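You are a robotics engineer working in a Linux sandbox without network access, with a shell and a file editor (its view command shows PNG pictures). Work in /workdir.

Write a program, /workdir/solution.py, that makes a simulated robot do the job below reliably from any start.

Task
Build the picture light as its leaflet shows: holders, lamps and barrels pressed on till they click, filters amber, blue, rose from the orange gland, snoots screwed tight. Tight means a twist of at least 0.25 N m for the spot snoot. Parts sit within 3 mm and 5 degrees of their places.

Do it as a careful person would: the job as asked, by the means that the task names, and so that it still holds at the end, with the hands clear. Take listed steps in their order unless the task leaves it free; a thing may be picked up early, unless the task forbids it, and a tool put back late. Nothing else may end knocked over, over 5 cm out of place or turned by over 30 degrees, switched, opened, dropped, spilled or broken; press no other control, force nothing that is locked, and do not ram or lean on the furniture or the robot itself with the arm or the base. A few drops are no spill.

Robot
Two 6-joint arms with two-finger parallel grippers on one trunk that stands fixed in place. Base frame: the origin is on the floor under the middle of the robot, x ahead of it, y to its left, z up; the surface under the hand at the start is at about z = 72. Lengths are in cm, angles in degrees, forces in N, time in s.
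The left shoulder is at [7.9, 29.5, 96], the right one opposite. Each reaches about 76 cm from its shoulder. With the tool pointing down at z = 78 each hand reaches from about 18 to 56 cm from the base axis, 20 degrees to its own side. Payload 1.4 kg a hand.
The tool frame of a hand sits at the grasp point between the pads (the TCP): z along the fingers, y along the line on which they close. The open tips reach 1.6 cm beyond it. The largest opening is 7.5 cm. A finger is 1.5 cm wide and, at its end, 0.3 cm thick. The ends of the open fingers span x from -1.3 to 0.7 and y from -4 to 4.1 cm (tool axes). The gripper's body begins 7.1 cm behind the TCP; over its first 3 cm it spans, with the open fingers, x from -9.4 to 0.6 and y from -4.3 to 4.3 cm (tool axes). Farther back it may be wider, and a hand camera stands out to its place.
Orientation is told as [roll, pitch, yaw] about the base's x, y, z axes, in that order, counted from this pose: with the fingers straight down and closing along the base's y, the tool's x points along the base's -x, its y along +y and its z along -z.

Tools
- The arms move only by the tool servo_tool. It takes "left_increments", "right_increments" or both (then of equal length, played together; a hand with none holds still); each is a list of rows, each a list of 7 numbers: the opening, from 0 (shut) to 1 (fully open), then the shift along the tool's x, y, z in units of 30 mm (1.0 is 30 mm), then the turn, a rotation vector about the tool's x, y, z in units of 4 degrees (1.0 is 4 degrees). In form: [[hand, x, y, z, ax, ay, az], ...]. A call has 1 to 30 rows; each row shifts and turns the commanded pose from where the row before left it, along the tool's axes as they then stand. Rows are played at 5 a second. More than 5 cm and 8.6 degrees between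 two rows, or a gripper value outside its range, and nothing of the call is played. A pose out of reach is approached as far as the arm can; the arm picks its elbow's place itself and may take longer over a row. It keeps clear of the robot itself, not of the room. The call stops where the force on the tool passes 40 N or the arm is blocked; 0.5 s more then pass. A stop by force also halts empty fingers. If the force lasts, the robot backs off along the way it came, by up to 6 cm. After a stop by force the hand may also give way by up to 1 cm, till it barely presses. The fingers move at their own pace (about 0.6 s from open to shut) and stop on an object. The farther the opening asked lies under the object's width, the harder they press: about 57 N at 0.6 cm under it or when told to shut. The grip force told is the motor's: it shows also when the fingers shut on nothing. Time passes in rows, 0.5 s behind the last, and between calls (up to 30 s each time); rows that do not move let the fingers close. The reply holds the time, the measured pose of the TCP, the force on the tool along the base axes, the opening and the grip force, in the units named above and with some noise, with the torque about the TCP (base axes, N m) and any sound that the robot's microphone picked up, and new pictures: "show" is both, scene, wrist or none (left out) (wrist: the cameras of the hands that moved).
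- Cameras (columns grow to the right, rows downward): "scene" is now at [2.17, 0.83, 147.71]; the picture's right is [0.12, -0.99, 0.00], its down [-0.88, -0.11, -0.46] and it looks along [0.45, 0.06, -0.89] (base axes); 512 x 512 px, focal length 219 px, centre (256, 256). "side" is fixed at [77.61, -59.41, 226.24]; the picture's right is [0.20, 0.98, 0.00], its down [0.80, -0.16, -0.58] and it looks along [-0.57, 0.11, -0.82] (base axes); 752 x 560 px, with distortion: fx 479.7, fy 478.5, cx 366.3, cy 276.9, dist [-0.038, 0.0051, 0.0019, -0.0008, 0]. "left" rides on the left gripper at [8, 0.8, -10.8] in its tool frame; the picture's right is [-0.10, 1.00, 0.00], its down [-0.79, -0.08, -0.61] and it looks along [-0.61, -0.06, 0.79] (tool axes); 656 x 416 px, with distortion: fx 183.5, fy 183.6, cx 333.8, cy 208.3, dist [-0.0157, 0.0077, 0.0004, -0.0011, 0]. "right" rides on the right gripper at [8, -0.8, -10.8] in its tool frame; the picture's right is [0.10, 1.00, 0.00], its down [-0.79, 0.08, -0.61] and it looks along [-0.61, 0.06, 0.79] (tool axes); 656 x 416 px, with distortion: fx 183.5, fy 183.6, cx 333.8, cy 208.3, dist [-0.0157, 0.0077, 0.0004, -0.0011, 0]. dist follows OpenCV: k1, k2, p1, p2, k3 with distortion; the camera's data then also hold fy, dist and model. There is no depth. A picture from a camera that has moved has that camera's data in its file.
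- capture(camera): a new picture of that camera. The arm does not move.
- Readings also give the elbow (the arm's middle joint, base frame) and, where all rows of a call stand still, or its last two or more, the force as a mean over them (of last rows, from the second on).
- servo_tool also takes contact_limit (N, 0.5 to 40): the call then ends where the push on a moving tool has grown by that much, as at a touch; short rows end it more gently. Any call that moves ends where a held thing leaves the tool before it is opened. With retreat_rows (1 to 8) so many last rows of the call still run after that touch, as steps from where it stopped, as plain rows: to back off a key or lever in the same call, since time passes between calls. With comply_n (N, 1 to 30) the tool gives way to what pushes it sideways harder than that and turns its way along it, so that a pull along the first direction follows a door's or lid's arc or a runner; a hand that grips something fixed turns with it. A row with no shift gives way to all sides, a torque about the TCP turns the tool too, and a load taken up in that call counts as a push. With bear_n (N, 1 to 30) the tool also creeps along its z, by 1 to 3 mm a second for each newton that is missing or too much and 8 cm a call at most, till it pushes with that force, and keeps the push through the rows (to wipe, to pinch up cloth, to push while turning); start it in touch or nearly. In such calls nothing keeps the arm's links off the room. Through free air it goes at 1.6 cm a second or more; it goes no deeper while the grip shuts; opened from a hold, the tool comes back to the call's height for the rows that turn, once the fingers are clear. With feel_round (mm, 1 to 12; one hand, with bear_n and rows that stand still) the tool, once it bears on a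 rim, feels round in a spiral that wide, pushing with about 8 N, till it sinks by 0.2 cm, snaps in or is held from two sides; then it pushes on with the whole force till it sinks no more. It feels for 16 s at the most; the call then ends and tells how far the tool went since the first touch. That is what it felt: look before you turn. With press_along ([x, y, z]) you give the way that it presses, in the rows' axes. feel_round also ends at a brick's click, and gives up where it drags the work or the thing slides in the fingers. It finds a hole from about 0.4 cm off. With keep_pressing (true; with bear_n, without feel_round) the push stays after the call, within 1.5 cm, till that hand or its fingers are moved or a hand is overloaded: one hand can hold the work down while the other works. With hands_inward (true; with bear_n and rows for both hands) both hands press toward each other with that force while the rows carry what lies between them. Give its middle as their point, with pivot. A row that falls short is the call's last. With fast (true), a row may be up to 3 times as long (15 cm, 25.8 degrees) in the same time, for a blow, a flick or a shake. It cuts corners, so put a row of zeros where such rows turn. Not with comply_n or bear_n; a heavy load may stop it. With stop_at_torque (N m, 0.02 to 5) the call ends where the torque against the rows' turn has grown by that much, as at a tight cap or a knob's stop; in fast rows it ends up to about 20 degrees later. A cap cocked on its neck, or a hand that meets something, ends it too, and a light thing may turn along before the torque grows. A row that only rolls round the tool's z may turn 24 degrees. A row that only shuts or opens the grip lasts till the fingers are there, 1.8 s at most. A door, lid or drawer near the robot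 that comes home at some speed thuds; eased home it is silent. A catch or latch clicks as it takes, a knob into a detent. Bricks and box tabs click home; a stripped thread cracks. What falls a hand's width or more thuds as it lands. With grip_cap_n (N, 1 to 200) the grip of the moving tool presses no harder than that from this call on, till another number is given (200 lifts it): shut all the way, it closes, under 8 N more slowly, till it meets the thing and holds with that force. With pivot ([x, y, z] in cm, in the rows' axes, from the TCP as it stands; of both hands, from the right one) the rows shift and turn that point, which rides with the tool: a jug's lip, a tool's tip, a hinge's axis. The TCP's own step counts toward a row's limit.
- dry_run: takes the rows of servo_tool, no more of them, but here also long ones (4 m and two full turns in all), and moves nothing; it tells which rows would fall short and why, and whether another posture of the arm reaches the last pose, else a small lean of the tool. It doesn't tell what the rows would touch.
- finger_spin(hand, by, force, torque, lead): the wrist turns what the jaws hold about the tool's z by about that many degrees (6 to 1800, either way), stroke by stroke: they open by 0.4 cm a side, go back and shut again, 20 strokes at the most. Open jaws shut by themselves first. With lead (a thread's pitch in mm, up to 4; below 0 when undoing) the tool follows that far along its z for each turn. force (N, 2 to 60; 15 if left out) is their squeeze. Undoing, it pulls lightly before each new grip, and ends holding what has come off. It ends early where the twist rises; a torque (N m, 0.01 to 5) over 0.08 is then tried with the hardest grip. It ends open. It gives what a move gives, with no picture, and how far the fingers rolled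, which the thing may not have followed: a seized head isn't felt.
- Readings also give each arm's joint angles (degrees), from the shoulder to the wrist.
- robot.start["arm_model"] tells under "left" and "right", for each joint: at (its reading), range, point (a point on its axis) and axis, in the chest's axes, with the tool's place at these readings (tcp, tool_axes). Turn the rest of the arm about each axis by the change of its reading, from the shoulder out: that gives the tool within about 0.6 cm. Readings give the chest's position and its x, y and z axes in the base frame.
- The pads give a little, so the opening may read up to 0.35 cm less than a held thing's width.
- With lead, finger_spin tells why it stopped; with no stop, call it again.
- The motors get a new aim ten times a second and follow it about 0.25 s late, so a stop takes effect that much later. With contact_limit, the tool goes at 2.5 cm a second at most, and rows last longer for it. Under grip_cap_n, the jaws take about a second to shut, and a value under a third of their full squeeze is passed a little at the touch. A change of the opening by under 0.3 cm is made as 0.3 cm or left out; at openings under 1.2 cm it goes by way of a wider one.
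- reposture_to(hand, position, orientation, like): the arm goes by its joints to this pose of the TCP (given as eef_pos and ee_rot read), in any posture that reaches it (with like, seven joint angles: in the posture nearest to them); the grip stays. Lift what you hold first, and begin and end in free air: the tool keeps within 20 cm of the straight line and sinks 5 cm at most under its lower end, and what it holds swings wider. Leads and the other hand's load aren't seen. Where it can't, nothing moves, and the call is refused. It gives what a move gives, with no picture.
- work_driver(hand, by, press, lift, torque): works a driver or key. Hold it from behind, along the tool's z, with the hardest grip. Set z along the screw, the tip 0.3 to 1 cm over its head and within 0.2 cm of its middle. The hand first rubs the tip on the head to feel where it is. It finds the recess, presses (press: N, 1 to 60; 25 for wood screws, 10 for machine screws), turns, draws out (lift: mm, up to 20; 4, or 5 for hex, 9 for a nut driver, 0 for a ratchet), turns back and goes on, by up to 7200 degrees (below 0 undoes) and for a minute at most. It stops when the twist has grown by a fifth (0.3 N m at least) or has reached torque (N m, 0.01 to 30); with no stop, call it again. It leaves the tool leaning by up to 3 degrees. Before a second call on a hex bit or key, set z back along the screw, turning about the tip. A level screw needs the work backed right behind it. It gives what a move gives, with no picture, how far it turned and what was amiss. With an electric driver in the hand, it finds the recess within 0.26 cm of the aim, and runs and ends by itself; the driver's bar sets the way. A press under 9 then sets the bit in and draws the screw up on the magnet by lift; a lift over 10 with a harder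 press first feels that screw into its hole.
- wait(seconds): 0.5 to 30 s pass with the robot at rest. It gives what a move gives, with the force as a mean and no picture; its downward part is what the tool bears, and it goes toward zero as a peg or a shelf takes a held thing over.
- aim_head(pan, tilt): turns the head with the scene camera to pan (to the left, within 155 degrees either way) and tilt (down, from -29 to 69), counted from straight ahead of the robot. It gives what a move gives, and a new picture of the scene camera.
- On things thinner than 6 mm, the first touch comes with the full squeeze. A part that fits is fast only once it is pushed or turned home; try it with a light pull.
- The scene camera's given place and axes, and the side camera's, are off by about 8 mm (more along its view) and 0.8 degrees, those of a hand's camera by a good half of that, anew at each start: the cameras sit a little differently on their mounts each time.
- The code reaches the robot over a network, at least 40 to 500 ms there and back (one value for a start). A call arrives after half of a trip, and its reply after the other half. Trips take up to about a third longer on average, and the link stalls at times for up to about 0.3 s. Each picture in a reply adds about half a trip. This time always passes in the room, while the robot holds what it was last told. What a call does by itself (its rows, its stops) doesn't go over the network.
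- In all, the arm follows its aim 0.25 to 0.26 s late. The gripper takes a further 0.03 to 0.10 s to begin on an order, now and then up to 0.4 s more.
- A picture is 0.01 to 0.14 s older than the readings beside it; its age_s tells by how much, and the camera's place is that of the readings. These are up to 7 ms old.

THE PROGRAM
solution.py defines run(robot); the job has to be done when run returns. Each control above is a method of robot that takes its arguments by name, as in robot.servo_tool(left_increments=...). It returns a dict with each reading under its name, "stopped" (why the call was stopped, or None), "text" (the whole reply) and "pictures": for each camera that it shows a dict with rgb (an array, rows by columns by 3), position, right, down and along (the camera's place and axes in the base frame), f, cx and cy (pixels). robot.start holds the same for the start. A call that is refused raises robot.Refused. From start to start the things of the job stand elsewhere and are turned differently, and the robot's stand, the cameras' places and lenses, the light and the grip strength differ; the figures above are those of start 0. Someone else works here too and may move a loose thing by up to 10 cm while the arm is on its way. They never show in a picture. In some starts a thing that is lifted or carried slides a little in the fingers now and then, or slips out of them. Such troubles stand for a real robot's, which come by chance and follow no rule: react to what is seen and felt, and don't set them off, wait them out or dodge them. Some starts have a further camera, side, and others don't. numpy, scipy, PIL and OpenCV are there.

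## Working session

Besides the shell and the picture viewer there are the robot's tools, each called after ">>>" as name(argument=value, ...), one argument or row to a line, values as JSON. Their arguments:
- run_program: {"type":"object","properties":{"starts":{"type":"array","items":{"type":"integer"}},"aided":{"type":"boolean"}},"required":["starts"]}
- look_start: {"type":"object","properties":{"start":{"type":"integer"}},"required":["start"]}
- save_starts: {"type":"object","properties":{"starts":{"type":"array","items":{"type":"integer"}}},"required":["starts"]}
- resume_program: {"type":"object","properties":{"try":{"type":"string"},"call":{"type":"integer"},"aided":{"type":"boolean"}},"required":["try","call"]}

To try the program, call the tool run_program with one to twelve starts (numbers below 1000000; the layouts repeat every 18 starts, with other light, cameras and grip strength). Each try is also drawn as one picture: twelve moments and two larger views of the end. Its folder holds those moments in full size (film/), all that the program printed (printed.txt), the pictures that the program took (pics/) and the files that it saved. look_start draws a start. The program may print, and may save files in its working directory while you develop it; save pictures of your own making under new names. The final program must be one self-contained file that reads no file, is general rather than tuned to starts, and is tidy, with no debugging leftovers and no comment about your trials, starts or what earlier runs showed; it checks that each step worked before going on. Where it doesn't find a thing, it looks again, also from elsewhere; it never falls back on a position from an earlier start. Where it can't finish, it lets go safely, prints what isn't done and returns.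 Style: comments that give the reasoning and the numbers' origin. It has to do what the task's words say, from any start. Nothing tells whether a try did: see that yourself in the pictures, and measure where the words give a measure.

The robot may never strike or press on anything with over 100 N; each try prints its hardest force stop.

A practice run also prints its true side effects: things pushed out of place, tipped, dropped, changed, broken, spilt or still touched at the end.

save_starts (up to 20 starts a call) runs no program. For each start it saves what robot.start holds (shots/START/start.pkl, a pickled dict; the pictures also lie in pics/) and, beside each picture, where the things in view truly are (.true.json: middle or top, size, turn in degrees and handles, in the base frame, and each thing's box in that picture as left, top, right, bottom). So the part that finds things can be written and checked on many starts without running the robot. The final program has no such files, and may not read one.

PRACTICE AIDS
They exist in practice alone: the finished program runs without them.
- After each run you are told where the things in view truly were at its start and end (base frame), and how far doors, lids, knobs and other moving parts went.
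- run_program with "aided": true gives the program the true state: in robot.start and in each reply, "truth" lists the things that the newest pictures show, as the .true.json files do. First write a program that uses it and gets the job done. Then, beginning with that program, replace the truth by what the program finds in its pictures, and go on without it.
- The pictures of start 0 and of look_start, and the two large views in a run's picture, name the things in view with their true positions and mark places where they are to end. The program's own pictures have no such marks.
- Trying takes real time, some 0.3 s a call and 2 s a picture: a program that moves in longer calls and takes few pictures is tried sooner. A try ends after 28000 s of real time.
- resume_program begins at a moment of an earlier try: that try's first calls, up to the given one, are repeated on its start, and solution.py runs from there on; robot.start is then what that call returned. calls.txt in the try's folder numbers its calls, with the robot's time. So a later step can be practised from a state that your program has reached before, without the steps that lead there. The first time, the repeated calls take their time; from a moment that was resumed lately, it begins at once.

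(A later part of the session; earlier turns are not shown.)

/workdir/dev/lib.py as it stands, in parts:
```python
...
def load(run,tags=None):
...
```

```bash
cd /workdir/dev/src; cat 50_calib* 55_bench* 60_plan*
```

```text
# ---------------------------------------------------------------------------
# Finding the bar and the board, and with them the arms' errors
# ---------------------------------------------------------------------------

BARE_BOARD = Thing("board", pose([40, 0, BOARD_TOP]), [block(200, 200, -1, 0, WOOD)])


def flat_pose(numbers):
    return pose([numbers[0], numbers[1], BOARD_TOP], turn(2, numbers[2]))


def ground(height, cell=0.5):
    """A grid of points at this height over all that the arms can reach."""
    return np.stack(np.meshgrid(np.arange(5, 85, cell), np.arange(-70, 70, cell), [height],
                                indexing="ij"), -1)[:, :, 0]


def wood_and_white(view, points):
    """Which of the points show wood, which white, and which lie in the picture at all."""
    pixels = view.pixels(points)
    seen = view.inside(pixels)
    red, green, blue = np.moveaxis(view.sample(pixels) + 1, -1, 0)
    # Under all casts the board's blue is 0.4 to 0.65 of its red; the floor has less green.
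    wood = seen & (blue < 0.72 * red) & (blue > 0.33 * red) & (green > 0.72 * red)
    white = seen & (blue > 0.78 * red) & (green > (np.median(green[wood]) if wood.any() else 255))
    return wood, white, seen


def best_match(points, layers, size):
    """Lay a pattern on the grid at all places and turns; gives the best score and its pose.

    Each layer is (evidence, weight, function that tells the pattern's cells from how far
    they lie along and across). Both patterns lie roughly across the robot.
    """
    cell = points[1, 0, 0] - points[0, 0, 0]
    span = np.arange(-int(size / cell), int(size / cell) + 1) * cell
    offsets = np.stack(np.meshgrid(span, span, indexing="ij"), -1)
    matches = []
    for yaw in np.arange(-114, -65, 1.5):
        along, across = np.abs(np.moveaxis(offsets @ turn(2, yaw)[:2, :2], -1, 0))
        masks = [cells(along, across) for _, _, cells in layers]
        score = sum(cv2.filter2D(evidence.astype(np.float32), -1, weight * mask / mask.sum(), borderType=0)
                    for (evidence, weight, _), mask in zip(layers, masks))
        matches.append((score.max(), *points[np.unravel_index(score.argmax(), score.shape)][:2], yaw))
    return max(matches)[0], np.array(max(matches)[1:])


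def spot_bar(view):
    """How well and where this view shows the bar: a white strip with three slots, amid wood."""
    points = ground(BOARD_TOP + BAR_HEIGHT)
    wood, white, seen = wood_and_white(view, points)
    return best_match(points, [
        (1.0 * white - wood, 1, lambda x, y: (x < 16.5) & (y < 3.4)),
        (1.0 * wood - white, 1, lambda x, y: (x < 20) & (y < 7.5) & ((x > 17.5) | (y > 5))),
        (seen & ~white, 0.7, lambda x, y: (x < 16) & (y < 0.8) & (np.abs(wrapped(x, PITCH)) < 1.8))], 22)


def spot_board(views):
    """Where the views together have the board: a field of wood with none round it."""
    points = ground(BOARD_TOP)
    woods, _, seen = np.sum([wood_and_white(view, points) for view in views], 0)
    share = woods / np.maximum(seen, 1)
    return best_match(points, [
        (share, 1, lambda x, y: (x < 39.6) & (y < 15.8) & (y > 13)),
        (share, 1, lambda x, y: (x < 39.6) & (y < 15.8) & (x > 37)),
        (share, -1, lambda x, y: (x < 39.6) & (y < 18.5) & (y > 15.8)),
        (share, -1, lambda x, y: (x < 42.5) & (y < 15.8) & (x > 39.6))], 48)[1]


class Calibration:
    """Fits both arms' errors and the places of the bar and the board to the pictures."""

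    def __init__(self, arms):
        self.arms = arms
        self.bar, self.board = (Thing(kind, pose()) for kind in ("bar", "board"))
        self.numbers = np.r_[ArmModel.USUAL, ArmModel.USUAL, np.zeros(6)]
        self.spread = np.r_[ArmModel.SPREAD, ArmModel.SPREAD, [10.0] * 6]

    def cameras(self, views, numbers):
        for arm, errors in zip(self.arms, (numbers[:18], numbers[18:36])):
            arm.adopt(errors)
        return [view.arm.true_pose(view.state) @ view.arm.mount for view in views]

    def improve(self, views, misses, scale):
        prior = np.r_[ArmModel.USUAL, ArmModel.USUAL, self.numbers[36:]]
        self.numbers, self.covariance = robust_step(misses, self.numbers, self.spread, scale, prior)
        self.cameras([], self.numbers)
        self.bar.frame, self.board.frame = flat_pose(self.numbers[36:39]), flat_pose(self.numbers[39:])
        for view in views:
            view.place()

    def begin(self, views):
        """A first fit, from the outlines. Tells whether each arm saw the bar twice."""
        scores, places = (np.array(column) for column in zip(*map(spot_bar, views)))
        # A full match scores 2.7. Before this fit, true matches agree within some 7 cm.
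        agreeing = (np.linalg.norm(places[:, None, :2] - places[:, :2], axis=-1) < 7) & (scores > 1)
        chosen = agreeing[np.argmax(agreeing @ scores)]
        spotted = [(view, place) for view, place, good in zip(views, places, chosen) if good]
        if any(sum(view.arm is arm for view, _ in spotted) < 2 for arm in self.arms):
            return False
        self.numbers[36:39] = np.median(places[chosen], 0)
        slots = np.array([[-PITCH, 0, BAR_HEIGHT], [PITCH, 0, BAR_HEIGHT]])
        targets = np.array([view.pixels(apply(flat_pose(place), slots)) for view, place in spotted])

        def misses(numbers):
            points = apply(flat_pose(numbers[36:39]), slots)
            cameras = self.cameras([view for view, _ in spotted], numbers)
            return (np.array([view.pixels(points, camera)
                              for (view, _), camera in zip(spotted, cameras)]) - targets).ravel()

        for scale in (15, 8, 5, 5):
            self.improve(views, misses, scale)
        self.refine(views, (8, 6, 4, 3), [self.bar])
        self.numbers[39:] = spot_board(views)
        self.board.frame = flat_pose(self.numbers[39:])
        self.refine(views, (9, 7, 5, 4, 3, 2), [self.bar, self.board])
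        return True

    def refine(self, views, reaches, things, others=()):
        """Fit the edges of the bar, or of bar and board; gives each view's share that fits."""
        around = [*others, self.bar, self.board if self.board in things else BARE_BOARD]
        for reach in reaches:
            edges = [[Edges(view, thing, [o for o in around if o is not thing], reach, 6) for thing in things]
                     for view in views]

            def by_view(numbers):
                frames = flat_pose(numbers[36:39]), flat_pose(numbers[39:])
                cameras = self.cameras(views, numbers)
                return [np.concatenate([own.misses(frame, camera) for own, frame in zip(pair, frames)])
                        for pair, camera in zip(edges, cameras)]

            self.improve(views, lambda numbers: np.concatenate(by_view(numbers)), max(reach / 2.5, 0.7))
        return np.array([np.sum(np.abs(misses) < 1) / max(sum(own.shown for own in pair), 1)
                         for misses, pair in zip(by_view(self.numbers), edges)])

# ---------------------------------------------------------------------------
# What is known of the bench, and moving among the things on it
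# ---------------------------------------------------------------------------

class Bench:
    """The arms, the bar with what is built on it, and the loose parts."""

    def __init__(self, robot):
        self.arms = left, right = Arm(robot, "left"), Arm(robot, "right")
        left.other, right.other = right, left
        self.calibration = Calibration(self.arms)
        self.bar, self.board = self.calibration.bar, self.calibration.board
        self.table = Thing("table", pose(), [block(90, 200, 64, TABLE_TOP, TABLE, at=(50, 0))])
        self.stations = [{}, {}, {}]  # for each slot of the bar, its parts by kind
        self.loose = []
        self.around = []  # what else must not be touched

    @property
    def built(self):
        return [part for station in self.stations for part in station.values()]

    def scene(self, *but):
        """All that the cameras are expected to see, but for the things named."""
        things = [self.table, self.board, self.bar, *self.built, *self.loose]
        return [thing for thing in things if not any(thing is other for other in but)]

    def obstacles(self, arm, *but):
        return [*self.scene(*but), *self.around, CHEST, *limbs(arm.other)]

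    def travel(self, arm, joints, rest=3, *but):
        """Take the arm, with what it holds, round everything to these joints."""
        self.clear_away(arm.other)
        carried = np.zeros((0, 3)) if arm.held is None else apply(arm.held.grip, arm.held.corners[::3])
        arm.follow(route(arm, joints, self.obstacles(arm, *but), carried), 4.0 if arm.held is None else 3.0, rest)

    def clear_away(self, arm):
        """Park the arm at its own side, high enough for the other one to pass."""
        parked = np.array([30.0 * arm.outward, -22, 106, 75, 0, 0])
        if np.abs(arm.joints - parked).max() > 6:
            arm.adopt(arm.errors)
            arm.follow(route(arm, parked, self.obstacles(arm)), rest=0)

    def look_at(self, arm, target, distance, lean, yaw):
        """A picture of the target from about the wished side, or None if there is no way to take one."""
        self.clear_away(arm.other)
        arm.adopt(arm.errors)
        choices = viewpoints(arm, np.array(target, float), distance, lean, yaw)[:200]
        roomy = (arm_room(arm, choices, FULL_OPENING, self.obstacles(arm)) >= 2.5) & (trunk_room(arm, choices) > 1)
        for joints in choices[roomy][:4]:
            try:
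                self.travel(arm, joints)
                return arm.view()
            except Trouble:
                continue
        return None

# ---------------------------------------------------------------------------
# Planning: which hand takes a part how, and whether it must be put down on the way
# ---------------------------------------------------------------------------

# grip:  height on the part's axis at which it is held, and how far down the pads that lies
# width: what the fingers read there
# socket, seat: the part that takes it, and its own underside's height in that part's frame
# entry: how far above its seat its end meets the socket's rim
# tilt:  degrees that its top leans away from the arm as it enters. With one edge low it
#        finds the rim from twice as far off; a peg and a ring need opposite edges low.
# leans: the hand's least and greatest lean at the seat, from the part's axis. Between them
#        the camera sees the socket past the part, and the lamp's plug under its reflector.
Kind = namedtuple("Kind", "grip width socket seat entry tilt leans")
FILTER = Kind((1.0, 1.1), 4.6, "barrel", 4.35, 0.6, -5, (0, 40))
KINDS = {"holder": Kind((4.5, 0.6), 4.9, "bar", 1.45, 1.15, -4, (0, 50)),
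         "lamp": Kind((3.25, 0.4), 3.38, "holder", 5.05, 0.9, -3, (25, 50)),
         "barrel": Kind((3.6, 0.4), 4.88, "holder", 5.0, 0.95, 5, (10, 50)),
         "amber": FILTER, "blue": FILTER, "rose": FILTER,
         "snoot": Kind((1.4, 0.6), 5.55, "barrel", 3.8, 1.15, 4, (10, 45))}
KEYED = ("holder", "lamp")  # their plugs are oblong, and go in either way round
# The ways in which a part rests: tilt of its axis, turn about that axis, and the risk
# (as a cost) that it falls over or rolls when it is put down so.
RESTS = {"holder": [(0, 0, 3), (68, 90, 0), (92, 0, 0.5), (180, 0, 1)],
         "lamp": [(0, 0, np.inf), (68, 90, 1), (68, 0, np.inf), (180, 0, 1)],
         "barrel": [(0, 0, 0), (90, 0, 3), (180, 0, 1)], "snoot": [(0, 0, 0), (90, 0, 4), (180, 0, 1)],
         **{colour: [(0, 0, 0), (90, 0, 6), (180, 0, 1)] for colour in ("amber", "blue", "rose")}}
APPROACH = 6.0  # cm that the hand comes straight along its fingers
PUTTING_DOWN = 2.5  # the cost of one more grasp, against that of a cramped one


def resting(kind, tilt, roll):
    """The part's pose when it rests on the plane z = 0 with its middle over the origin."""
    part = Thing(kind, pose(rotation=turn(1, tilt) @ turn(2, roll)))
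    return shifted(part.frame, -np.r_[part.middle[:2], apply(part.frame, part.corners)[:, 2].min()])


def holds(kind, leans=np.arange(-175, 180, 10), azimuths=np.arange(0, 360, 10)):
    """The ways to hold a part across its axis, as poses of the part in the tool frame."""
    azimuth, lean = (grid.ravel() for grid in np.meshgrid(azimuths, leans))
    axes = turn(2, azimuth) @ turn(1, -lean) @ FINGERS_DOWN
    height, depth = KINDS[kind].grip
    grips = inverse(pose(height * Z - axes @ [-0.3, 0, depth], axes))  # the pads' middle is at x = -0.3
    # No wider piece of the part, such as a holder's foot, may come between the fingers.
    hand = Thing("hand", pose(), hand_solids(KINDS[kind].width + 0.3))
    return grips[clearance(apply(grips, Thing(kind, pose()).corners), [hand]) > 0]


def lean_of(grips):
    """The hand's lean from the part's axis, positive where it lowers the camera."""
    return np.degrees(np.arctan2(-grips[..., 0, 2], -grips[..., 2, 2]))


def cramp(bench, arm, tools, opening, but, rise):
    """How risky it is to work at these tool poses, come in along the fingers and rise (inf: impossible)."""
    costs = np.full(len(tools), np.inf)
    live = np.flatnonzero(tools[:, 2, 2] < -0.45)  # leaning further, the hand's body meets the board
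    poses = np.stack([tools[live], tools[live] @ pose([0, 0, -APPROACH / 2]), tools[live] @ pose([0, 0, -APPROACH]),
                      shifted(tools[live], [0, 0, rise])], 1)
    joints = backward(arm.base, poses)
    reach, trunk = joint_room(joints).min(1), trunk_room(arm, joints).min(1)
    kept = (reach > 0) & (trunk > 0.3)
    live, poses, joints, reach, trunk = (values[kept] for values in (live, poses, joints, reach, trunk))
    if not len(live):
        return costs
    floors = [bench.table, bench.board]
    others = [*bench.scene(*but, *floors), *bench.around, CHEST]
    fingers = apply(poses[:, :3], finger_points(opening))
    # The fingers come to within 2 mm of where they are sent; the body's model is rougher.
    room = np.minimum(clearance(fingers, others).min(1),
                      clearance(apply(poses[:, :3], BODY_POINTS), floors + others).min(1) - 0.3)
    floor = clearance(fingers[:, 0], floors)
    tilt = angle_between(poses[:, 0, :3, 2], -Z)
    cost = (4 * np.exp(-room / 0.5) + 0.7 * np.exp(-floor / 0.3) + 2 * np.exp(-reach / 5) + np.exp(-trunk)
            + (tilt / 60)**2 + (joints[:, 0, 4] / 60)**2 + (joints[:, 0, 5] / 200)**2)
    costs[live] = np.where((room > 0.15) & (floor > 0), cost, np.inf)
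    return costs


def pick_opening(kind):
    return min(KINDS[kind].width + 2.2, FULL_OPENING)


def seat_of(bench, kind, slot):
    """Where the part belongs: upright in its socket as that now stands."""
    socket = bench.bar.frame @ pose([(slot - 1) * PITCH, 0, 0]) if kind == "holder" else \
        bench.stations[slot][KINDS[kind].socket].frame
    place = socket[:3, 3] + socket[:3, 2] * KINDS[kind].seat
    return pose(place, turn(2, heading(socket[:3, 0])))


def tilted(arm, kind, frame):
    """The frame with the tilt that this kind of part has as it enters."""
    across = unit(np.cross(Z, frame[:3, 3] - arm.base[:3, 3]))
    return nudged(frame, np.r_[0, 0, 0, KINDS[kind].tilt * across])


def seat_costs(bench, arm, kind, slot, grips):
    """For each grip, the cost of mounting the part with it, and the part's turn that gives it."""
    least, most = KINDS[kind].leans
    lean = lean_of(grips)
    usable = np.flatnonzero((lean > least - 1) & (lean < most + 1))
    turns = np.arange(0, 360, 180 if kind in KEYED else 10)
    seats = seat_of(bench, kind, slot) @ pose(rotation=turn(2, turns))
    entries = np.array([tilted(arm, kind, shifted(seat, [0, 0, KINDS[kind].entry])) for seat in seats])
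    own, costs = bench.stations[slot].values(), np.full((len(grips), len(turns)), np.inf)
    # A round part's grips differ only in their lean, so one of each is worked out.
    _, first, same = np.unique((lean if kind not in KEYED else np.arange(len(grips)))[usable].round(1),
                               return_index=True, return_inverse=True)
    if len(usable):
        tools = [(frames @ inverse(grips[usable[first]])[:, None]).reshape(-1, 4, 4) for frames in (seats, entries)]
        worst = np.maximum(*(cramp(bench, arm, poses, KINDS[kind].width + 1.4, own, rise)
                             for poses, rise in zip(tools, (2, 5 if kind == "barrel" else 2))))
        costs[usable] = worst.reshape(len(first), -1)[same]
    # The lower the camera, the less it tells of how far off the socket is.
    costs += (np.maximum(lean - 25, 0) / 14)[:, None]**2
    return costs.min(1), turns[costs.argmin(1)]


def free_spots(bench, but, count=14):
    """Places on the bare board with the most room round them, some way apart."""
    local = np.stack(np.meshgrid(np.arange(-36, 29, 1.5), np.arange(-11, 11.1, 1.5), [0.5]), -1).reshape(-1, 3)
    spots = apply(bench.board.frame, local)
    racks = Thing("racks", bench.board.frame, bench.board.solids[1:])
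    room = clearance(spots[:, None], [racks, *bench.scene(*but, bench.table, bench.board)], enough=7)
    room -= 0.01 * np.hypot(spots[:, 0] - 36, spots[:, 1] / 2)  # rather where both hands work at ease
    chosen = []
    while len(chosen) < count and room.max() > 3.4:
        chosen.append(spots[room.argmax()] - 0.5 * Z)
        room[np.linalg.norm(spots - chosen[-1], axis=1) < 5] = 0
    return chosen


class Plan:
    """The cost still to come of holding a part with each arm and grip, on its way to a slot."""

    def __init__(self, bench, part, slot, grips):
        self.bench, self.part, self.grips = bench, part, grips
        seats = [seat_costs(bench, arm, part.kind, slot, grips) for arm in bench.arms]
        self.mounting, self.turns = (np.array(column) for column in zip(*seats))
        self.costs, self.stops, self.via = self.mounting.copy(), [], np.full(self.mounting.shape, -1)

    def handling(self, frames):
        """The cost of taking or leaving the part at these poses: by pose, arm and grip."""
        tools = frames[:, None] @ inverse(self.grips)
        # The fingers must close level, or one of them would have to go under the part.
        level = np.abs(tools[..., 2, 1]) < 0.12 + 0.3 * (np.abs(frames[:, 2, 2:3]) > 0.85)
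        costs = np.full((len(frames), 2, len(self.grips)), np.inf)
        for k, arm in enumerate(self.bench.arms):
            costs[:, k][level] = cramp(self.bench, arm, tools[level], pick_opening(self.part.kind), [self.part], 4)
        return costs

    def allow_stops(self):
        """Add the ways by which the part is put down and taken anew, up to twice."""
        kind, frames, risks = self.part.kind, [], []
        for tilt, roll, risk in RESTS[kind]:
            headings = [0] if kind not in KEYED and tilt in (0, 180) else np.arange(0, 360, 20)
            rests = pose(rotation=turn(2, np.array(headings))) @ resting(kind, tilt, roll)
            if risk < np.inf and (tilt != 180 or kind not in KEYED):
                frames += [shifted(rests, spot) for spot in free_spots(self.bench, [self.part])]
                risks += [risk] * (sum(map(len, frames)) - len(risks))
        if not frames:
            return
        self.stops, handling = np.concatenate(frames), np.concatenate([self.handling(some) for some in frames])
        for _ in range(2):
            onward = (handling + self.costs).min((1, 2)) + risks + PUTTING_DOWN
            through = handling + onward[:, None, None]
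            better = through.min(0) < self.costs
            self.costs, self.via = np.where(better, through.min(0), self.costs), np.where(better, through.argmin(0), self.via)

    def picks(self):
        """The whole cost of beginning with each arm and grip, where the part now lies."""
        return self.handling(self.part.frame[None])[0] + self.costs
```

```bash
cd /workdir/dev; cat xstart.py; cat xbase.py; cat mk.sh; cat lib.py; cat fake0.py; cat lay2.py hist.py
```

```text
FIRST_LOOKS=[(30,30,92,0,10),(40,28,93,15,-55),(33,16,90,-5,-80),(30,8,93,5,-15),(41,4,91,25,25)]
def go(a,q,things,carried=np.zeros((0,3)),**kw):
    way=route(a,q,things+limbs(a.other)+[CHEST],carried)
    if way is None: print('NO ROUTE',a.side,a.joints,q);return None
    return a.follow(way,**kw)
def park(a,things): return go(a,np.array([25. if a.side=='left' else -35,-22,106,75,0,0]),things,rest=0)
def calibrate(robot,L,R):
    for a in (L,R): a.forget_aim()
    unknown=[Thing('x',pose(),[block(200,200,60,82,UNKNOWN),block(200,40,60,102,UNKNOWN,at=(0,66))])]
    park(R,unknown);V=[];TAG[0]='cal'
    for a in (L,R):
        for (x,y,z,lean,yaw) in FIRST_LOOKS:
            r=go(a,backward(a.base,leaning(a,np.array([x,y*a.outward,z]),lean,yaw*a.outward)),unknown,look=True)
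            if r: V.append(a.view(r))
        if a is L: park(a,unknown)
    C=Calibration([L,R]);print(C.begin(V),C.numbers);TAG[0]=None
    return C,V
def look_at(a,target,things,distance,lean,yaw,room=2.5):
    Q=viewpoints(a,np.array(target,float),distance,lean,yaw)[:150]
    for q in Q[arm_room(a,Q,7.5,things+limbs(a.other)+[CHEST])>=room][:5]:
        r=go(a,q,things,look=True)
        if r: return a.view(r)
    print('no viewpoint',target)
def survey(C,V,L,R):
    TAG[0]='survey'
    for a in (R,L):
        things=surroundings(C.board)+[Thing('x',C.board.frame,[block(130,40,0,8.5,UNKNOWN)])]
        for (x,y,lean,yaw) in [(5,-8,0,20),(5,9,15,20),(22,9,15,0),(22,-8,0,-20),(40 if a is L else 44,-8,0,0),(40 if a is L else 44,9,15,0)]:
            v=look_at(a,apply(C.board.frame,np.array([[-x*a.outward,y,0]]))[0],things,27,lean,yaw*a.outward)
            if v: V.append(v);C.refine(V,(5,3,2),[C.bar,C.board])
        park(a,things)
    print(C.refine(V,(2,1.5),[C.bar,C.board]),C.numbers);TAG[0]=None;pickle.dump(C.numbers,open('cal.pkl','wb'))
def truths(robot,C):
    T={}
    for e in LOG:
        for t in e['rep'].get('truth',[]): T[(t['name'],tuple(t['centre']))]=t
    T=list(T.values());b=[t for t in T if t['name']=='ceiling bar'][0]
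    M=C.bar.frame@inverse(pose([*b['centre'][:2],BOARD_TOP],turn(2,b['yaw']))@pose([.9,0,0]))
    return [dict(name=t['name'].split()[0 if 'filter' in t['name'] else 1],at=apply(M,np.array([t['centre']]))[0],yaw=t['yaw']+heading(M[:3,0]),tilt=t['tilt']) for t in T]
def nearest(T,name,xy): return min((t for t in T if t['name']==name),key=lambda t:np.linalg.norm(t['at'][:2]-xy))
def grip(a,opening,rows=4,**kw):
    a.opening=opening;return a.play(a.still(rows),**kw)
def settle(a,goal,tol=.15,n=3):
    for k in range(n):
        a.follow(a.line_to(goal),stride=2.)
        e=a.tool[:3,3]-goal[:3,3]
        if np.linalg.norm(e)<tol: break
    return e
def field(C,h=8.5): return surroundings(C.board)+[Thing('x',C.board.frame,[block(130,40,0,h,UNKNOWN)])]
def take(a,C,goal,up=9,**kw):
    go(a,backward(a.base,shifted(goal,[0,0,up])),surroundings(C.board))
    e=settle(a,goal,n=1);r=grip(a,0,look=True,**kw);v=a.view(r);print('take err',e,'width',a.state.width,a.state.grip)
    r=a.follow(a.line_to(shifted(goal,[0,0,up])),stride=2.,look=True);return v,a.view(r)
def put(a,C,goal,up=9):
    go(a,backward(a.base,shifted(goal,[0,0,up])),surroundings(C.board))
    a.follow(a.line_to(shifted(goal,[0,0,.1])),stride=1.5);grip(a,1.);a.follow(a.line_to(shifted(goal,[0,0,up])),stride=2.,rest=0)
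SEAT=dict(holder=1.4,lamp=5.95+1.4-.95,barrel=6.4,amber=10.8,blue=10.8,rose=10.8,snoot=10.2)
ENTRY=dict(holder=1.2,lamp=.95,barrel=.95,amber=.6,blue=.6,rose=.6,snoot=2.0)
def seat(C,kind,k): return C.bar.frame@pose([k*PITCH,0,SEAT[kind]])
def rel(goal,frame):
    d=inverse(goal)@frame;return np.r_[d[:3,3],to_vector(d[:3,:3])]
def sight(a,C,built,held,reply=None,loose=(),bar=None):
    """in-hand pose and true tool from one picture"""
    v=a.view(reply);held.frame=v.tool@held.grip
    q,cov=fit_thing([v],held,[C.bar,C.board,*built],[.3,.3,.3,2,2,2 if held.kind in('holder','lamp') else .01],(4,3,2,1.5));held.grip=inverse(v.tool)@held.frame
    s=fit_camera(v,[C.bar,*built,C.board],[held,*loose]);held.frame=v.tool@held.grip
    a.bias=v.tool@inverse(a.tool);v.held=held.at(held.frame);v.built=[C.bar,*built];SEEN.append(v)
    return v,q,s
SEEN=[]
def say(a,txt,held=None,goal=None):
    s=a.state;print(txt,'t',a.reply['time_s'],'stopped',a.reply['stopped'],'F',s.force,'T',s.torque,'w',s.width,'rel',rel(goal,a.bias@a.tool@held.grip) if held else a.tool[:3,3])
def hover(a,C,built,held,goal,n=3,tol=.06):
    for k in range(n):
        r=a.follow(a.line_to(inverse(a.bias)@goal@inverse(held.grip)),stride=1.5,look=True);v,q,s=sight(a,C,built,held,r);e=rel(goal,held.frame);print('  hover',e,'fit',round(q,2),s)
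        if np.hypot(*e[:2])<tol: break
def down(a): return (a.state.read[:3,:3].T@(a.state.read[:3,:3]@(a.bias@a.tool)[:3,:3].T@-Z)).tolist()
def fetch(a,C,built,kind,frame,tool,goal,up=2.,**kw):
    take(a,C,tool,**kw);held=Thing(kind,frame);held.grip=inverse(tool)@frame
    g=shifted(goal,[0,0,ENTRY[kind]+up+3])@inverse(held.grip)
    r=go(a,backward(a.base,g),surroundings(C.board)+[C.bar,*built],look=True)
    for k in range(2): v,q,s=sight(a,C,built,held,r)
    print('grip',rel(inverse(tool)@frame,held.grip),q,s)
    return held
def land(a,held,goal,up=2.,low=0.,off=(0,0),stride=.6,**kw):
    tool=lambda z:backward(a.base,inverse(a.bias)@goal@pose([*off,z])@inverse(held.grip))
    top=tool(ENTRY[held.kind]+up)
    a.follow([top+[1.5,0,0,0,1.5,2]],stride=2,rest=0)
    return a.follow([top,tool(ENTRY[held.kind]+up/2),tool(ENTRY[held.kind]+low)],stride=stride,**kw)
def joint_rows(a,*qs): return a.rows_to([forward(a.given_base,q) for q in qs])
LAGS={s:np.array([.33,1.15,1,.8,.75,.65]) for s in('left','right')}
def true_part(a,held): return a.bias@a.tool@held.grip
def entry_miss(a,held,entry):
    part=true_part(a,held);J=jacobian(a.base,a.joints,part[:3,3]);keyed=held.kind in('holder','lamp')
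    e=np.r_[entry[:3,3]-part[:3,3],to_vector(entry[:3,:3]@part[:3,:3].T)[2] if keyed else 0];J=J[[0,1,2,5]]
    dq=np.zeros(6);js=[1,3,4,5] if keyed else [1,3,4];dq[js]=np.linalg.solve(J[:len(js),js],e[:len(js)])
    left=e-J[:,1]*e[2]/J[2,1]
    return dq,left,J
def set_wrist(a,held,entry,tol=.03,tries=10):
    lag=LAGS[a.side]
    for k in range(tries):
        dq,left,J=entry_miss(a,held,entry)
        if np.hypot(*left[:2])<tol*(1+k/8) and abs(left[3])<.7: break
        flat=J[:2]-np.outer(J[:2,1],J[2]/J[2,1]);m=(np.abs(dq)*np.linalg.norm(flat,axis=0)>tol*.6)*np.array([0,0,0,1,1,1.])
        m[5]=abs(left[3])>.6
        way=m*np.where(J[2]>0,-1,1)*np.where(np.abs(J[2])<.04,np.where(J[2]>0,-1,1),1)
        old=backward(a.given_base,a.aim);t=a.state.joints+dq*m
        end=np.where(m>0,t+way*lag,old);st=np.where(m>0,t-way*2.5,old)
        a.play(joint_rows(a,st)+a.still(1)+joint_rows(a,end)+a.still(2));lag+=.35*m*(way*a.state.lag-lag)
    dq,left,J=entry_miss(a,held,entry);print('  wrist',k,left,lag[3:]);return dq
def drop(a,held,entry,deep=.5):
    dq,left,J=entry_miss(a,held,entry);q=backward(a.given_base,a.aim);q[1]=a.state.joints[1]+dq[1]-deep/J[2,1]+FRICTION[1]
    a.play(a.rows_to([between(a.aim,forward(a.given_base,q),s) for s in(.6,.8,1)])+a.still(3))
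def insert(a,C,built,held,goal,off=(0,0)):
    entry=goal@pose([*off,ENTRY[held.kind]]);tool=inverse(a.bias)@entry@inverse(held.grip);q=backward(a.base,tool);J=jacobian(a.base,q,entry[:3,3]);q[1]+=.7/J[2,1]
    up=backward(a.base,shifted(forward(a.base,q),[0,0,2.]));a.follow([up,q],stride=1.,rest=2)
    a.play(joint_rows(a,a.state.joints)+a.still(1));set_wrist(a,held,entry,.08)
    for k in range(2):
        v,q,s=sight(a,C,built,held);print('  sight',round(q,2),s,entry_miss(a,held,entry)[1],rel(entry,held.frame));set_wrist(a,held,entry)
    drop(a,held,entry);say(a,'dropped',held,goal)
    return rel(goal,true_part(a,held))[2]<ENTRY[held.kind]-.25
def grasp_at(at,h,H,phi,depth):
    Rm=turn(2,H)@turn(1,-phi)@FINGERS_DOWN;return pose(np.r_[at[:2],BOARD_TOP+h]-Rm@[-.4,0,depth],Rm)
def take(a,C,goal,up=9,**kw):
    pre=goal@pose([0,0,-5]);go(a,backward(a.base,shifted(pre,[0,0,4])),surroundings(C.board),rest=0)
    a.follow([backward(a.base,pre)]+[backward(a.base,goal@pose([0,0,z])) for z in(-2.5,0)],stride=1.);e=rel(goal,a.tool);r=grip(a,0,look=True,**kw);v=a.view(r);print('take err',e,'width',a.state.width,a.state.grip)
    r=a.follow(a.line_to(shifted(goal,[0,0,up])),stride=2.,look=True);return v,a.view(r)
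def press(a,held,goal,forces=(10,15,20,25,30)):
    for F in forces:
        r=a.play(a.still(6),bear_n=F,press_along=down(a));say(a,f'bear {F}',held,goal)
        if 'heard' in r['text']: break
    a.forget_aim()
def leave(a,C,wide=1.):
    grip(a,wide);a.follow(a.line_to(a.tool@pose([0,0,-6])),stride=2.,rest=0);park(a,field(C))
SEAT.update(holder=1.5,lamp=6.55,barrel=6.5,amber=10.85,blue=10.85,rose=10.85,snoot=10.3)
def ttruth(a,kind):
    T=[t for t in a.reply.get('truth',[]) if t['name'].split()[0 if 'filter' in t['name'] else 1]==kind]
    if not T: return None
    t=min(T,key=lambda t:np.linalg.norm(np.array(t['centre'])-a.tool[:3,3]));return t['centre'],t['tilt']
def wrist(a,held,entry,tol,tries,back=1.6,lift=0.):
    lag=LAGS[a.side]
    for k in range(tries):
        dq,left,J=entry_miss(a,held,entry)
        if not lift and np.hypot(*left[:2])<tol and abs(left[3])<.8: break
        flat=J[:2]-np.outer(J[:2,1],J[2]/J[2,1]);m=(np.abs(dq)*np.linalg.norm(flat,axis=0)>tol*.6)*np.array([0,0,0,1,1,1.])
        m[5]=abs(left[3])>.7
        way=m*np.where(J[2]>0,-1,1)
        t=a.state.joints+dq*m;st=t-way*back;end=t+way*lag
        if lift:
            up=a.state.joints.copy();up[1]+=dq[1]+lift/J[2,1]-FRICTION[1];a.play(joint_rows(a,up)+a.still(1));lift=0;continue
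        a.play(joint_rows(a,st)+a.still(1)+joint_rows(a,end)+a.still(2));lag+=.3*m*(np.clip(way*a.state.lag,.4,1.1)-lag)
    return k
def peck(a,held,entry,deep=.5):
    dq,left,J=entry_miss(a,held,entry);q0=a.state.joints.copy();q=q0.copy();q[1]+=dq[1]-deep/J[2,1]+FRICTION[1]
    a.play(joint_rows(a,*[q0+s*(q-q0) for s in(0,.5,.7,.85,1)])+a.still(2));return left,a.state.joints-q0
def above(a,C,built,held,goal,tilt=np.eye(3)):
    kind=held.kind;entry=goal@pose([0,0,ENTRY[kind]]);entry=pose(entry[:3,3],tilt@entry[:3,:3])
    if kind=='barrel':
        top=shifted(entry,[0,0,3.6]);a.follow([backward(a.base,inverse(a.bias)@shifted(top,[0,0,z])@inverse(held.grip)) for z in (2,0)],stride=1.,rest=2);sight(a,C,built,held)
        wrist(a,held,pose(np.r_[top[:2,3],true_part(a,held)[2,3]],top[:3,:3]),.15,4)
    q=backward(a.base,inverse(a.bias)@entry@inverse(held.grip));J=jacobian(a.base,q,entry[:3,3]);q[1]+=.7/J[2,1]
    up=backward(a.base,shifted(forward(a.base,q),[0,0,1.5]));a.follow([up,q],stride=1.,rest=2)
    wrist(a,held,entry,.1,4);v,q,s=sight(a,C,built,held);print('sight',round(q,2),s,rel(entry,held.frame));return entry
def peckmap(a,C,built,held,goal,n,tilt=0.,rad=.22,seed=0):
    rng=np.random.default_rng(seed);out=unit((goal[:3,3]-a.base[:3,3])*[1,1,0]);side=np.cross(Z,out)
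    entry=above(a,C,built,held,goal,from_vector(tilt*side));D=[]
    for k in range(n):
        off=rng.uniform(-1,1,2)*[rad,rad*.7] if k<n-1 else np.zeros(2)
        e=shifted(entry,off[0]*out+off[1]*side);tr=wrist(a,held,e,.07,4,lift=.9*(k>0))
        if k%8==7: v,q,s=sight(a,C,built,held);print('sight',round(q,2),s,rel(entry,held.frame))
        left,moved=peck(a,held,entry);p=true_part(a,held)[:3,3]-entry[:3,3]
        print(held.kind,tilt,'land',-10*np.array([left[:3]@out,left[:3]@side]).round(2),'end',10*np.array([p@out,p@side,p[2]]).round(2),'Fz',a.state.force[2],ttruth(a,held.kind),tr)
        D.append((left,moved,p))
    return entry
def until_in(a,C,built,held,goal,entry):
    rng=np.random.default_rng(1)
    for k in range(25):
        if (true_part(a,held)[2,3]-entry[2,3])<-.3: return True
        wrist(a,held,shifted(entry,np.r_[rng.normal(0,.02+.01*k,2),0]),.06,5,lift=.9);peck(a,held,entry)
def mate(a,C,built,held,goal,tilt):
    rng=np.random.default_rng(1);out=unit((goal[:3,3]-a.base[:3,3])*[1,1,0]);side=np.cross(Z,out)
    entry=above(a,C,built,held,goal,from_vector(tilt*side));entry=shifted(entry,.05*out*(tilt!=0))
    for k in range(25):
        wrist(a,held,shifted(entry,np.r_[rng.normal(0,.012*k,2),0]),.08,5,lift=.9*(k>0));left,_=peck(a,held,entry);p=true_part(a,held)[:3,3]-entry[:3,3]
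        print(held.kind,'land',-10*np.array([left[:3]@out,left[:3]@side]).round(2),'end',10*np.array([p@out,p@side,p[2]]).round(2),'Fz',a.state.force[2],ttruth(a,held.kind))
        if p[2]<-.22: return True
def straighten(a,C,built,held,goal,F=5):
    v,q,s=sight(a,C,built,held);print('sight',round(q,2),s,rel(goal,held.frame));a.forget_aim()
    for k in range(3):
        part=true_part(a,held);rv=np.degrees(np.cross(part[:3,2],Z));T=a.bias@a.tool
        if np.linalg.norm(rv)<1: break
        rv=rv+unit(rv)*.6;n=4;row=[a.opening,0,0,0,*(T[:3,:3].T@rv/4/n)]
        a.play([row]*n+a.still(3),bear_n=F,press_along=down(a),pivot=apply(held.grip,np.array([[0,0,.3]]))[0].tolist());say(a,'straight',held,goal);print(ttruth(a,held.kind))
def stroke(a,axis,deg,**kw):
    T=a.bias@a.tool;n=int(abs(deg)/7)+1;row=[a.opening,0,0,0,*(T[:3,:3].T@Z*deg/4/n)]
    p=apply(inverse(T),np.array([[*axis[:2],T[2,3]]]))[0]
    return a.play([row]*n+a.still(2),pivot=p.tolist(),**kw)
KP=np.radians([80,80,80,10,10,10.])
def wrench_lag(a,point,force,torque=np.zeros(3),q=None):
    J=jacobian(a.base,a.joints if q is None else q,point);return (np.degrees(J[:3]).T@force/100+J[3:].T@torque)/KP
LOG=[];ARMS={};TAG=[None];CALL0=[0]
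class Spy:
    def __init__(s,r): s.r=r;s.start=r.start;s.Refused=r.Refused;LOG.append(dict(fn='start',kw={},rep=dict(r.start),aim={},tag=None))
    def __getattr__(s,n):
        if n.startswith('__'): raise AttributeError(n)
        def f(**kw):
            rep=getattr(s.r,n)(**kw)
            LOG.append(dict(fn=n,kw=kw,rep=dict(rep),aim={k:None if a.aim is None else a.aim.copy() for k,a in ARMS.items()},tag=TAG[0]))
            for l in rep['text'].split('\n'):
                if l.strip() and not l.startswith(('left','right','chest','head','time_s','picture','taken','stops so far')): print('   |',CALL0[0]+len(LOG)-1,n,l[:400])
            return rep
        return f
def checkpoint(name,state):
    n=CALL0[0]+len(LOG)-1;dump((n,dict(ARMS),state),name+'.ck');print('CHECKPOINT',name,'call',n)
def run(robot):
    sys.stdout=open('out.txt','w',buffering=1)
    robot=ROBOT[0]=Spy(robot);state=None
    if RESUME: CALL0[0],arms,state=undump('/workdir/runs/'+RESUME+'.ck');L,R=arms['left'],arms['right'];L.read(robot.start);R.read(robot.start)
    else: L,R=Arm(robot,'left'),Arm(robot,'right');L.other,R.other=R,L
    ARMS.update(left=L,right=R)
    try: main(robot,L,R,state)
    except Exception:
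        import traceback;traceback.print_exc(file=sys.stdout)
    finally: pickle.dump(LOG,open('log.pkl','wb'))
RESUME=None
#!/bin/bash
(cat /workdir/dev/src/*.py /workdir/dev/xpick.py /workdir/dev/xbase.py /workdir/dev/xstart.py; cat) > /workdir/solution.py
import glob,os,sys,pickle
_d='/workdir/dev/src'
for _f in sorted(glob.glob(_d+'/*.py')): exec(compile(open(_f).read(),_f,'exec'))
exec(open('/workdir/dev/xpick.py').read())
def overlay(view,things,others=(),scale=3,crop=None,found=None,label=None):
    im=cv2.resize(view.rgb[...,::-1],None,fx=scale,fy=scale,interpolation=cv2.INTER_CUBIC)
    def dot(p,c):
        for x,y in (p+.5)*scale-.5: cv2.circle(im,(int(round(x*4)),int(round(y*4))),3,c,-1,cv2.LINE_8,2)
    for t in things:
        oth=[o for o in list(things)+list(others) if o is not t]
        if t.kind=='hand':
            for s in t.solids:
                for a,b in s.edge_ends: dot(np.clip(view.pixels(apply(t.frame,np.linspace(a,b,25))),-9,999),(255,255,0))
            continue
        p,n,c=Edges.expected(view,t,oth,3.0)
        dot(view.pixels(apply(t.frame,p)),(0,255,0))
    for e in found or []: dot(e.targets,(0,0,255))
    if crop is not None:
        x0,y0,x1,y1=[int(c) for c in crop];P=300*scale
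        im=cv2.copyMakeBorder(im,P,P,P,P,0)[P+y0*scale:P+y1*scale,P+x0*scale:P+x1*scale].copy()
    cv2.putText(im,str(getattr(view,'i','')) if label is None else label,(3,12),0,.45,(0,255,255))
    return im
def sheet(ims,cols,out='/workdir/dev/m.png'):
    h=max(i.shape[0] for i in ims);w=max(i.shape[1] for i in ims)
    W=np.zeros((h*((len(ims)+cols-1)//cols),w*cols,3),np.uint8)
    for k,i in enumerate(ims): W[k//cols*h:k//cols*h+i.shape[0],k%cols*w:k%cols*w+i.shape[1]]=i
    cv2.imwrite(out,W)
def load(run,tags=None):
    log=pickle.load(open(run+'/log.pkl','rb'))
    arms={s:ArmModel(s,log[0]['rep']) for s in('left','right')};V=[];last=None
    for i,e in enumerate(log):
        if 'left_eef_pos' in e['rep']: last=e
        if (tags is None or e.get('tag') in tags):
            for side,c in e['rep'].get('pictures',{}).items():
                if side in arms:
                    v=View(arms[side],c,State(side,arms[side].given_base,last['rep'],last['aim'].get(side)));v.i=i;v.last=last;v.entry=e;V.append(v)
    return log,arms,V
def loadcal(run,tags=('cal','survey')):
    log,arms,V=load(run,tags);C=Calibration([arms['left'],arms['right']]);f=run+'/cal2.pkl'
    if not os.path.exists(f):
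        x=pickle.load(open(run+'/cal.pkl','rb'))
        if len(x)==30:
            W=load(run,('cal','survey'))[2]
            for v in W: v.arm=arms[v.arm.side]
            C.begin([v for v in W if v.entry['tag']=='cal']);[v.place() for v in W];print(C.refine(W,(7,5,4,3,2,2,1.5),[C.bar,C.board]));x=C.numbers
        pickle.dump(x,open(f,'wb'))
    C.numbers=pickle.load(open(f,'rb'));C.cameras([],C.numbers);C.bar.frame,C.board.frame=flat_pose(C.numbers[36:39]),flat_pose(C.numbers[39:])
    for v in V:v.place()
    return log,C,V
"""kinematic stand-in: only to catch crashes"""
import pickle,sys,json,glob,os,numpy as np
os.makedirs('/tmp/fk',exist_ok=True);os.chdir('/tmp/fk')
G={};exec(compile(open('/workdir/solution.py').read(),'solution.py','exec'),G);globals().update({k:v for k,v in G.items() if k[0]!='_' and k not in('run',)})
class Fake:
    class Refused(Exception):pass
    def __init__(s,n):
        s.start=pickle.load(open(f'/workdir/shots/{n}/start.pkl','rb'));th={}
        for f in glob.glob(f'/workdir/shots/{n}/pics/*.true.json'):
            for t in json.load(open(f))['things']: th[(t['name'],tuple(t['centre']))]=t
        s.start['truth']=list(th.values());s.T={k:read_pose(s.start,k) for k in('left','right')};s.t=0;s.w={'left':7.5,'right':7.5}
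        s.base={k:ArmModel(k,s.start).given_base for k in s.T}
    def rep(s,pics=()):
        r=dict(s.start);r['pictures']={k:s.start['pictures'][k] for k in pics};r['text']='';r['stopped']=None;r['time_s']=s.t
        for k,T in s.T.items():
            r[k+'_eef_pos']=T[:3,3].round(2).tolist();r[k+'_ee_rot']=Rotation.from_matrix(T[:3,:3]@FINGERS_DOWN).as_euler('xyz',degrees=True).round(1).tolist();r[k+'_width']=s.w[k]
        return r
    def servo_tool(s,show='none',**kw):
        sides=[k for k in s.T if k+'_increments' in kw]
        for k in sides:
            rows=np.array(kw[k+'_increments']);assert 1<=len(rows)<=30
            for r in rows:
                assert 0<=r[0]<=1 and np.linalg.norm(r[1:4])*3<=5 and (np.linalg.norm(r[4:])*4<=8.6 or abs(r[1:6]).max()==0),r
                s.T[k]=s.T[k]@pose(r[1:4]*3,from_vector(r[4:]*4));s.t+=.2;s.w[k]=r[0]*7.5
                q=backward(s.base[k],s.T[k])
                s.bad=getattr(s,'__dict__').get('bad',0)+(joint_room(q)<-5)
        s.t+=.8
        return s.rep(sides if show!='none' else ())
    def capture(s,camera): return dict(pictures={camera:s.start['pictures'][camera]},text='')
    def __getattr__(s,n): return lambda **kw:s.rep()
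f=Fake(int(sys.argv[1]));G['run'](f);sys.stdout=sys.__stdout__;print('time',f.t,'out of range rows',f.bad);o=open('out.txt').read();print(o[-int(sys.argv[2]) if len(sys.argv)>2 else -700:])
import json,glob,pickle
import sys
for s in map(int,sys.argv[1:]):
    th={}
    for f in glob.glob(f'shots/{s}/pics/*.true.json'):
        for t in json.load(open(f))['things']:
            th[(t['name'],tuple(t['centre']))]=t
    d=pickle.load(open(f'shots/{s}/start.pkl','rb'))
    print('start',s,len(th),list(d['pictures']),d['left_eef_pos'],d['right_eef_pos'],d['chest position'],d.get('head pan, tilt'), d['pictures']['scene']['position'],d['pictures']['scene']['f'],d['pictures']['left']['f'])
    by={}
    for k,t in sorted(th.items()):
        by.setdefault(t['name'],[]).append(t)
    for n,l in by.items():
        print('   %-13s'%n,l[0]['size'],' | '.join('%.1f,%.1f z%.1f y%d%s'%(t['centre'][0],t['centre'][1],t['foot_top_z'][0],t['yaw'],(' TILT%d'%t['tilt'] if t['tilt'] else '')) for t in l))
import pickle,sys,numpy as np
run=sys.argv[1];x,y=map(float,sys.argv[2:4]);lo,hi=map(int,sys.argv[4:6])
log=pickle.load(open(f'/workdir/runs/{run}/log.pkl','rb'));last=None
for i,e in list(enumerate(log))[lo:hi]:
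    r=e['rep']
    s=' '.join(f"{t['name'].split()[1][:3]}{tuple(t['centre'])}y{t['yaw']:.0f}t{t.get('tilt')}" for t in r.get('truth',[]) if t['name']=='ceiling bar' or (np.hypot(t['centre'][0]-x,t['centre'][1]-y)<1.2 and 'holder' in t['name']))
    if s and s!=last: print(i,r.get('time_s'),s,'snap' if 'snap' in r['text'] else '');last=s
```

```bash
cd /workdir; cat dev/xpick.py; python3 - <<'E'
import pickle
T=pickle.load(open('dev/alltruth.pkl','rb'))
for k in sorted(T):
    s=''
    for t in sorted(T[k],key=lambda t:t['name']):
        n=t['name']
        if n=='ceiling bar' or t.get('tilt') or t['foot_top_z'][0]<73.0 or t['foot_top_z'][0]>73.5:
            s+=' %s(%.0f,%.0f z%.1f t%s)'%(n.split()[-1][:3] if 'filter' not in n else n[:4],*t['centre'][:2],t['foot_top_z'][0],t.get('tilt'))
    print(k,len(T[k]),s)
print([ (t['name'],t['size']) for t in T[0]])
E
```

```text
import pickle,sys,os,time
np.set_printoptions(precision=2,suppress=True,linewidth=200)
ROBOT=[None]
class Pk(pickle.Pickler):
    def persistent_id(s,o):
        if o is not None and o is ROBOT[0]: return 'robot'
        if type(o) is list:
            for k,v in SHAPES.items():
                if o is v: return 'S:'+k
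        if isinstance(o,type) and globals().get(o.__name__) is o and o.__name__!='Rotation': return o.__name__
class Upk(pickle.Unpickler):
    def persistent_load(s,n): return ROBOT[0] if n=='robot' else SHAPES[n[2:]] if n[:2]=='S:' else globals()[n]
def dump(o,f):
    with open(f,'wb') as h: Pk(h).dump(o)
def undump(f): return Upk(open(f,'rb')).load()
0 16  bar(35,6 z73.2 t0) hol(41,-38 z70.5 t68)
1 16  bar(46,8 z73.2 t0) hol(47,-25 z73.1 t2) lam(31,46 z70.8 t68)
2 16  bar(49,-2 z73.2 t0) hol(37,-44 z70.8 t84) hol(46,-46 z70.5 t68)
3 16  bar(50,1 z73.2 t0) hol(42,-27 z71.7 t68) hol(61,-45 z71.9 t92) lam(51,22 z71.7 t68) sno(50,41 z72.0 t19)
4 16  bar(45,6 z73.2 t0) lam(41,27 z72.0 t68) sno(28,46 z71.6 t19)
5 16  bar(44,0 z73.2 t0) bar(29,-45 z70.9 t90) sno(41,41 z71.6 t22)
6 16  bar(52,0 z73.2 t0) hol(49,-44 z70.5 t68) hol(66,-43 z70.8 t83) sno(40,40 z71.7 t24)
7 16  bar(51,6 z73.2 t0) hol(44,-38 z70.5 t68) hol(65,-39 z70.5 t68)
8 16  bar(36,11 z73.2 t0) hol(49,-24 z73.2 t2) bar(43,-32 z71.9 t21) lam(28,32 z72.0 t68) sno(32,51 z71.6 t19)
9 16  bar(55,2 z73.2 t0) hol(38,-48 z72.0 t180)Traceback (most recent call last):
  File "<stdin>", line 7, in <module>
KeyError: 'foot_top_z'
```

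View /workdir/start0/pics/000_side.png

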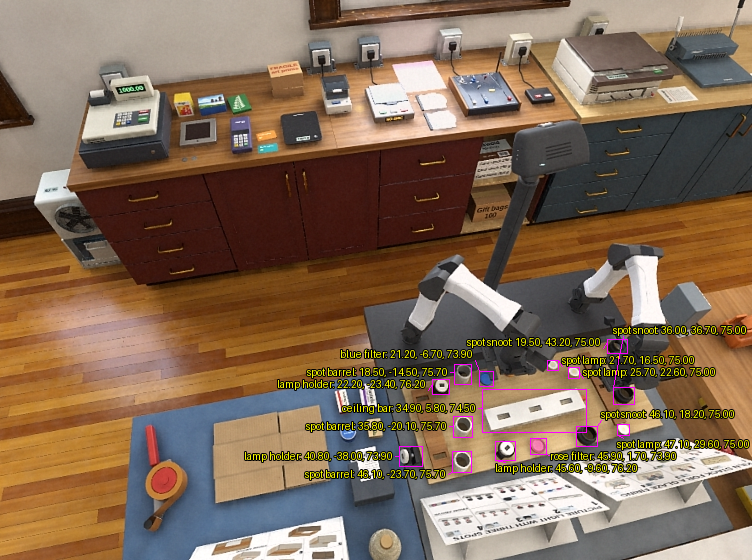

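```bash
cd /workdir; python3 - <<'E'
import pickle
T=pickle.load(open('dev/alltruth.pkl','rb'))
for k in sorted(T)[10:]:
    s=''
    for t in sorted(T[k],key=lambda t:t['name']):
        n=t['name'];z=t.get('foot_top_z',[t['centre'][2]])[0]
        if n=='ceiling bar' or t.get('tilt') or z<73.0 or z>73.5:
            s+=' %s(%.0f,%.0f z%.1f t%s)'%(n.split()[-1][:3] if 'filter' not in n else n[:4],*t['centre'][:2],z,t.get('tilt'))
    print(k,len(T[k]),s)
for t in T[0][:16]: print(t)
E
```

```text
10 25  cor(26,69 z86.4 tNone) bar(40,8 z73.2 t0) sta(35,-47 z72.0 t0) fee(51,-52 z72.0 t0) boa(38,7 z72.0 t0) hol(41,-36 z70.5 t68) hol(47,-20 z71.7 t68) lea(70,-18 z72.0 t0) lea(67,27 z72.0 t0) box(24,-47 z72.0 t0) box(24,-56 z72.0 t0) lab(47,-52 z79.4 t0) bar(52,-34 z71.9 t20) lam(20,33 z72.0 t97)
11 16  bar(44,-2 z73.2 t0) hol(37,-45 z70.5 t68)
12 16  bar(45,1 z73.2 t0) hol(48,-50 z72.0 t180) sno(41,41 z71.6 t20)
13 16  bar(38,-3 z73.2 t0) hol(44,-49 z70.5 t68)
14 16  bar(45,1 z73.2 t0) hol(45,-44 z70.5 t69) lam(55,44 z70.8 t68) sno(42,41 z72.0 t24)
15 20  plu(17,55 z91.8 t90) bar(36,-2 z73.2 t0) boa(34,-3 z72.0 t0) hol(37,-57 z71.9 t92) lea(62,17 z72.0 t0) lab(42,-62 z79.4 t0)
16 16  bar(41,6 z73.2 t0) hol(55,-38 z70.5 t68) sno(40,46 z71.5 t24)
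17 16  bar(46,11 z73.2 t0) hol(30,-35 z71.9 t92) hol(40,-34 z71.9 t92) bar(55,-32 z71.7 t24)
{'name': 'ceiling bar', 'centre': [34.9, 5.8, 74.5], 'size': [34.8, 6.8, 2.6], 'yaw': -89.0, 'tilt': 0, 'foot_top_z': [73.2, 75.8]}
{'name': 'amber filter', 'centre': [19.8, 2.1, 73.9], 'size': [4.7, 4.7, 1.4], 'yaw': -14.0, 'tilt': 0, 'foot_top_z': [73.2, 74.6]}
{'name': 'blue filter', 'centre': [21.2, -6.7, 73.9], 'size': [4.7, 4.7, 1.4], 'yaw': 89.0, 'tilt': 0, 'foot_top_z': [73.2, 74.6]}
{'name': 'rose filter', 'centre': [45.9, 1.7, 73.9], 'size': [4.7, 4.7, 1.4], 'yaw': -91.0, 'tilt': 0, 'foot_top_z': [73.2, 74.6]}
{'name': 'lamp holder', 'centre': [22.2, -23.4, 76.2], 'size': [5.2, 5.0, 6.0], 'yaw': -104.0, 'tilt': 0, 'foot_top_z': [73.2, 79.1]}
{'name': 'spot lamp', 'centre': [47.1, 29.6, 75.0], 'size': [3.5, 3.5, 3.5], 'yaw': 62.0, 'tilt': 0, 'foot_top_z': [73.2, 76.7]}
{'name': 'spot barrel', 'centre': [18.5, -14.4, 75.7], 'size': [5.0, 5.0, 5.0], 'yaw': 82.0, 'tilt': 0, 'foot_top_z': [73.2, 78.2]}
{'name': 'spot snoot', 'centre': [19.5, 43.2, 75.0], 'size': [5.7, 5.7, 3.6], 'yaw': 11.0, 'tilt': 0, 'foot_top_z': [73.2, 76.8]}
{'name': 'lamp holder', 'centre': [45.6, -9.6, 76.2], 'size': [5.2, 5.0, 6.0], 'yaw': -64.0, 'tilt': 0, 'foot_top_z': [73.2, 79.1]}
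{'name': 'spot lamp', 'centre': [25.7, 22.6, 75.0], 'size': [3.5, 3.5, 3.5], 'yaw': 7.0, 'tilt': 0, 'foot_top_z': [73.2, 76.7]}
{'name': 'spot barrel', 'centre': [35.8, -20.0, 75.7], 'size': [5.0, 5.0, 5.0], 'yaw': 172.0, 'tilt': 0, 'foot_top_z': [73.2, 78.2]}
{'name': 'spot snoot', 'centre': [46.1, 18.2, 75.0], 'size': [5.7, 5.7, 3.6], 'yaw': 43.0, 'tilt': 0, 'foot_top_z': [73.2, 76.8]}
{'name': 'lamp holder', 'centre': [40.8, -38.0, 73.9], 'size': [5.2, 5.0, 6.0], 'yaw': 178.0, 'tilt': 68, 'foot_top_z': [70.5, 77.3]}
{'name': 'spot lamp', 'centre': [21.7, 16.5, 75.0], 'size': [3.5, 3.5, 3.5], 'yaw': 169.0, 'tilt': 0, 'foot_top_z': [73.2, 76.7]}
{'name': 'spot barrel', 'centre': [46.1, -23.7, 75.7], 'size': [5.0, 5.0, 5.0], 'yaw': -113.0, 'tilt': 0, 'foot_top_z': [73.2, 78.2]}
{'name': 'spot snoot', 'centre': [36.0, 36.7, 75.0], 'size': [5.7, 5.7, 3.6], 'yaw': 105.0, 'tilt': 0, 'foot_top_z': [73.2, 76.8]}
```

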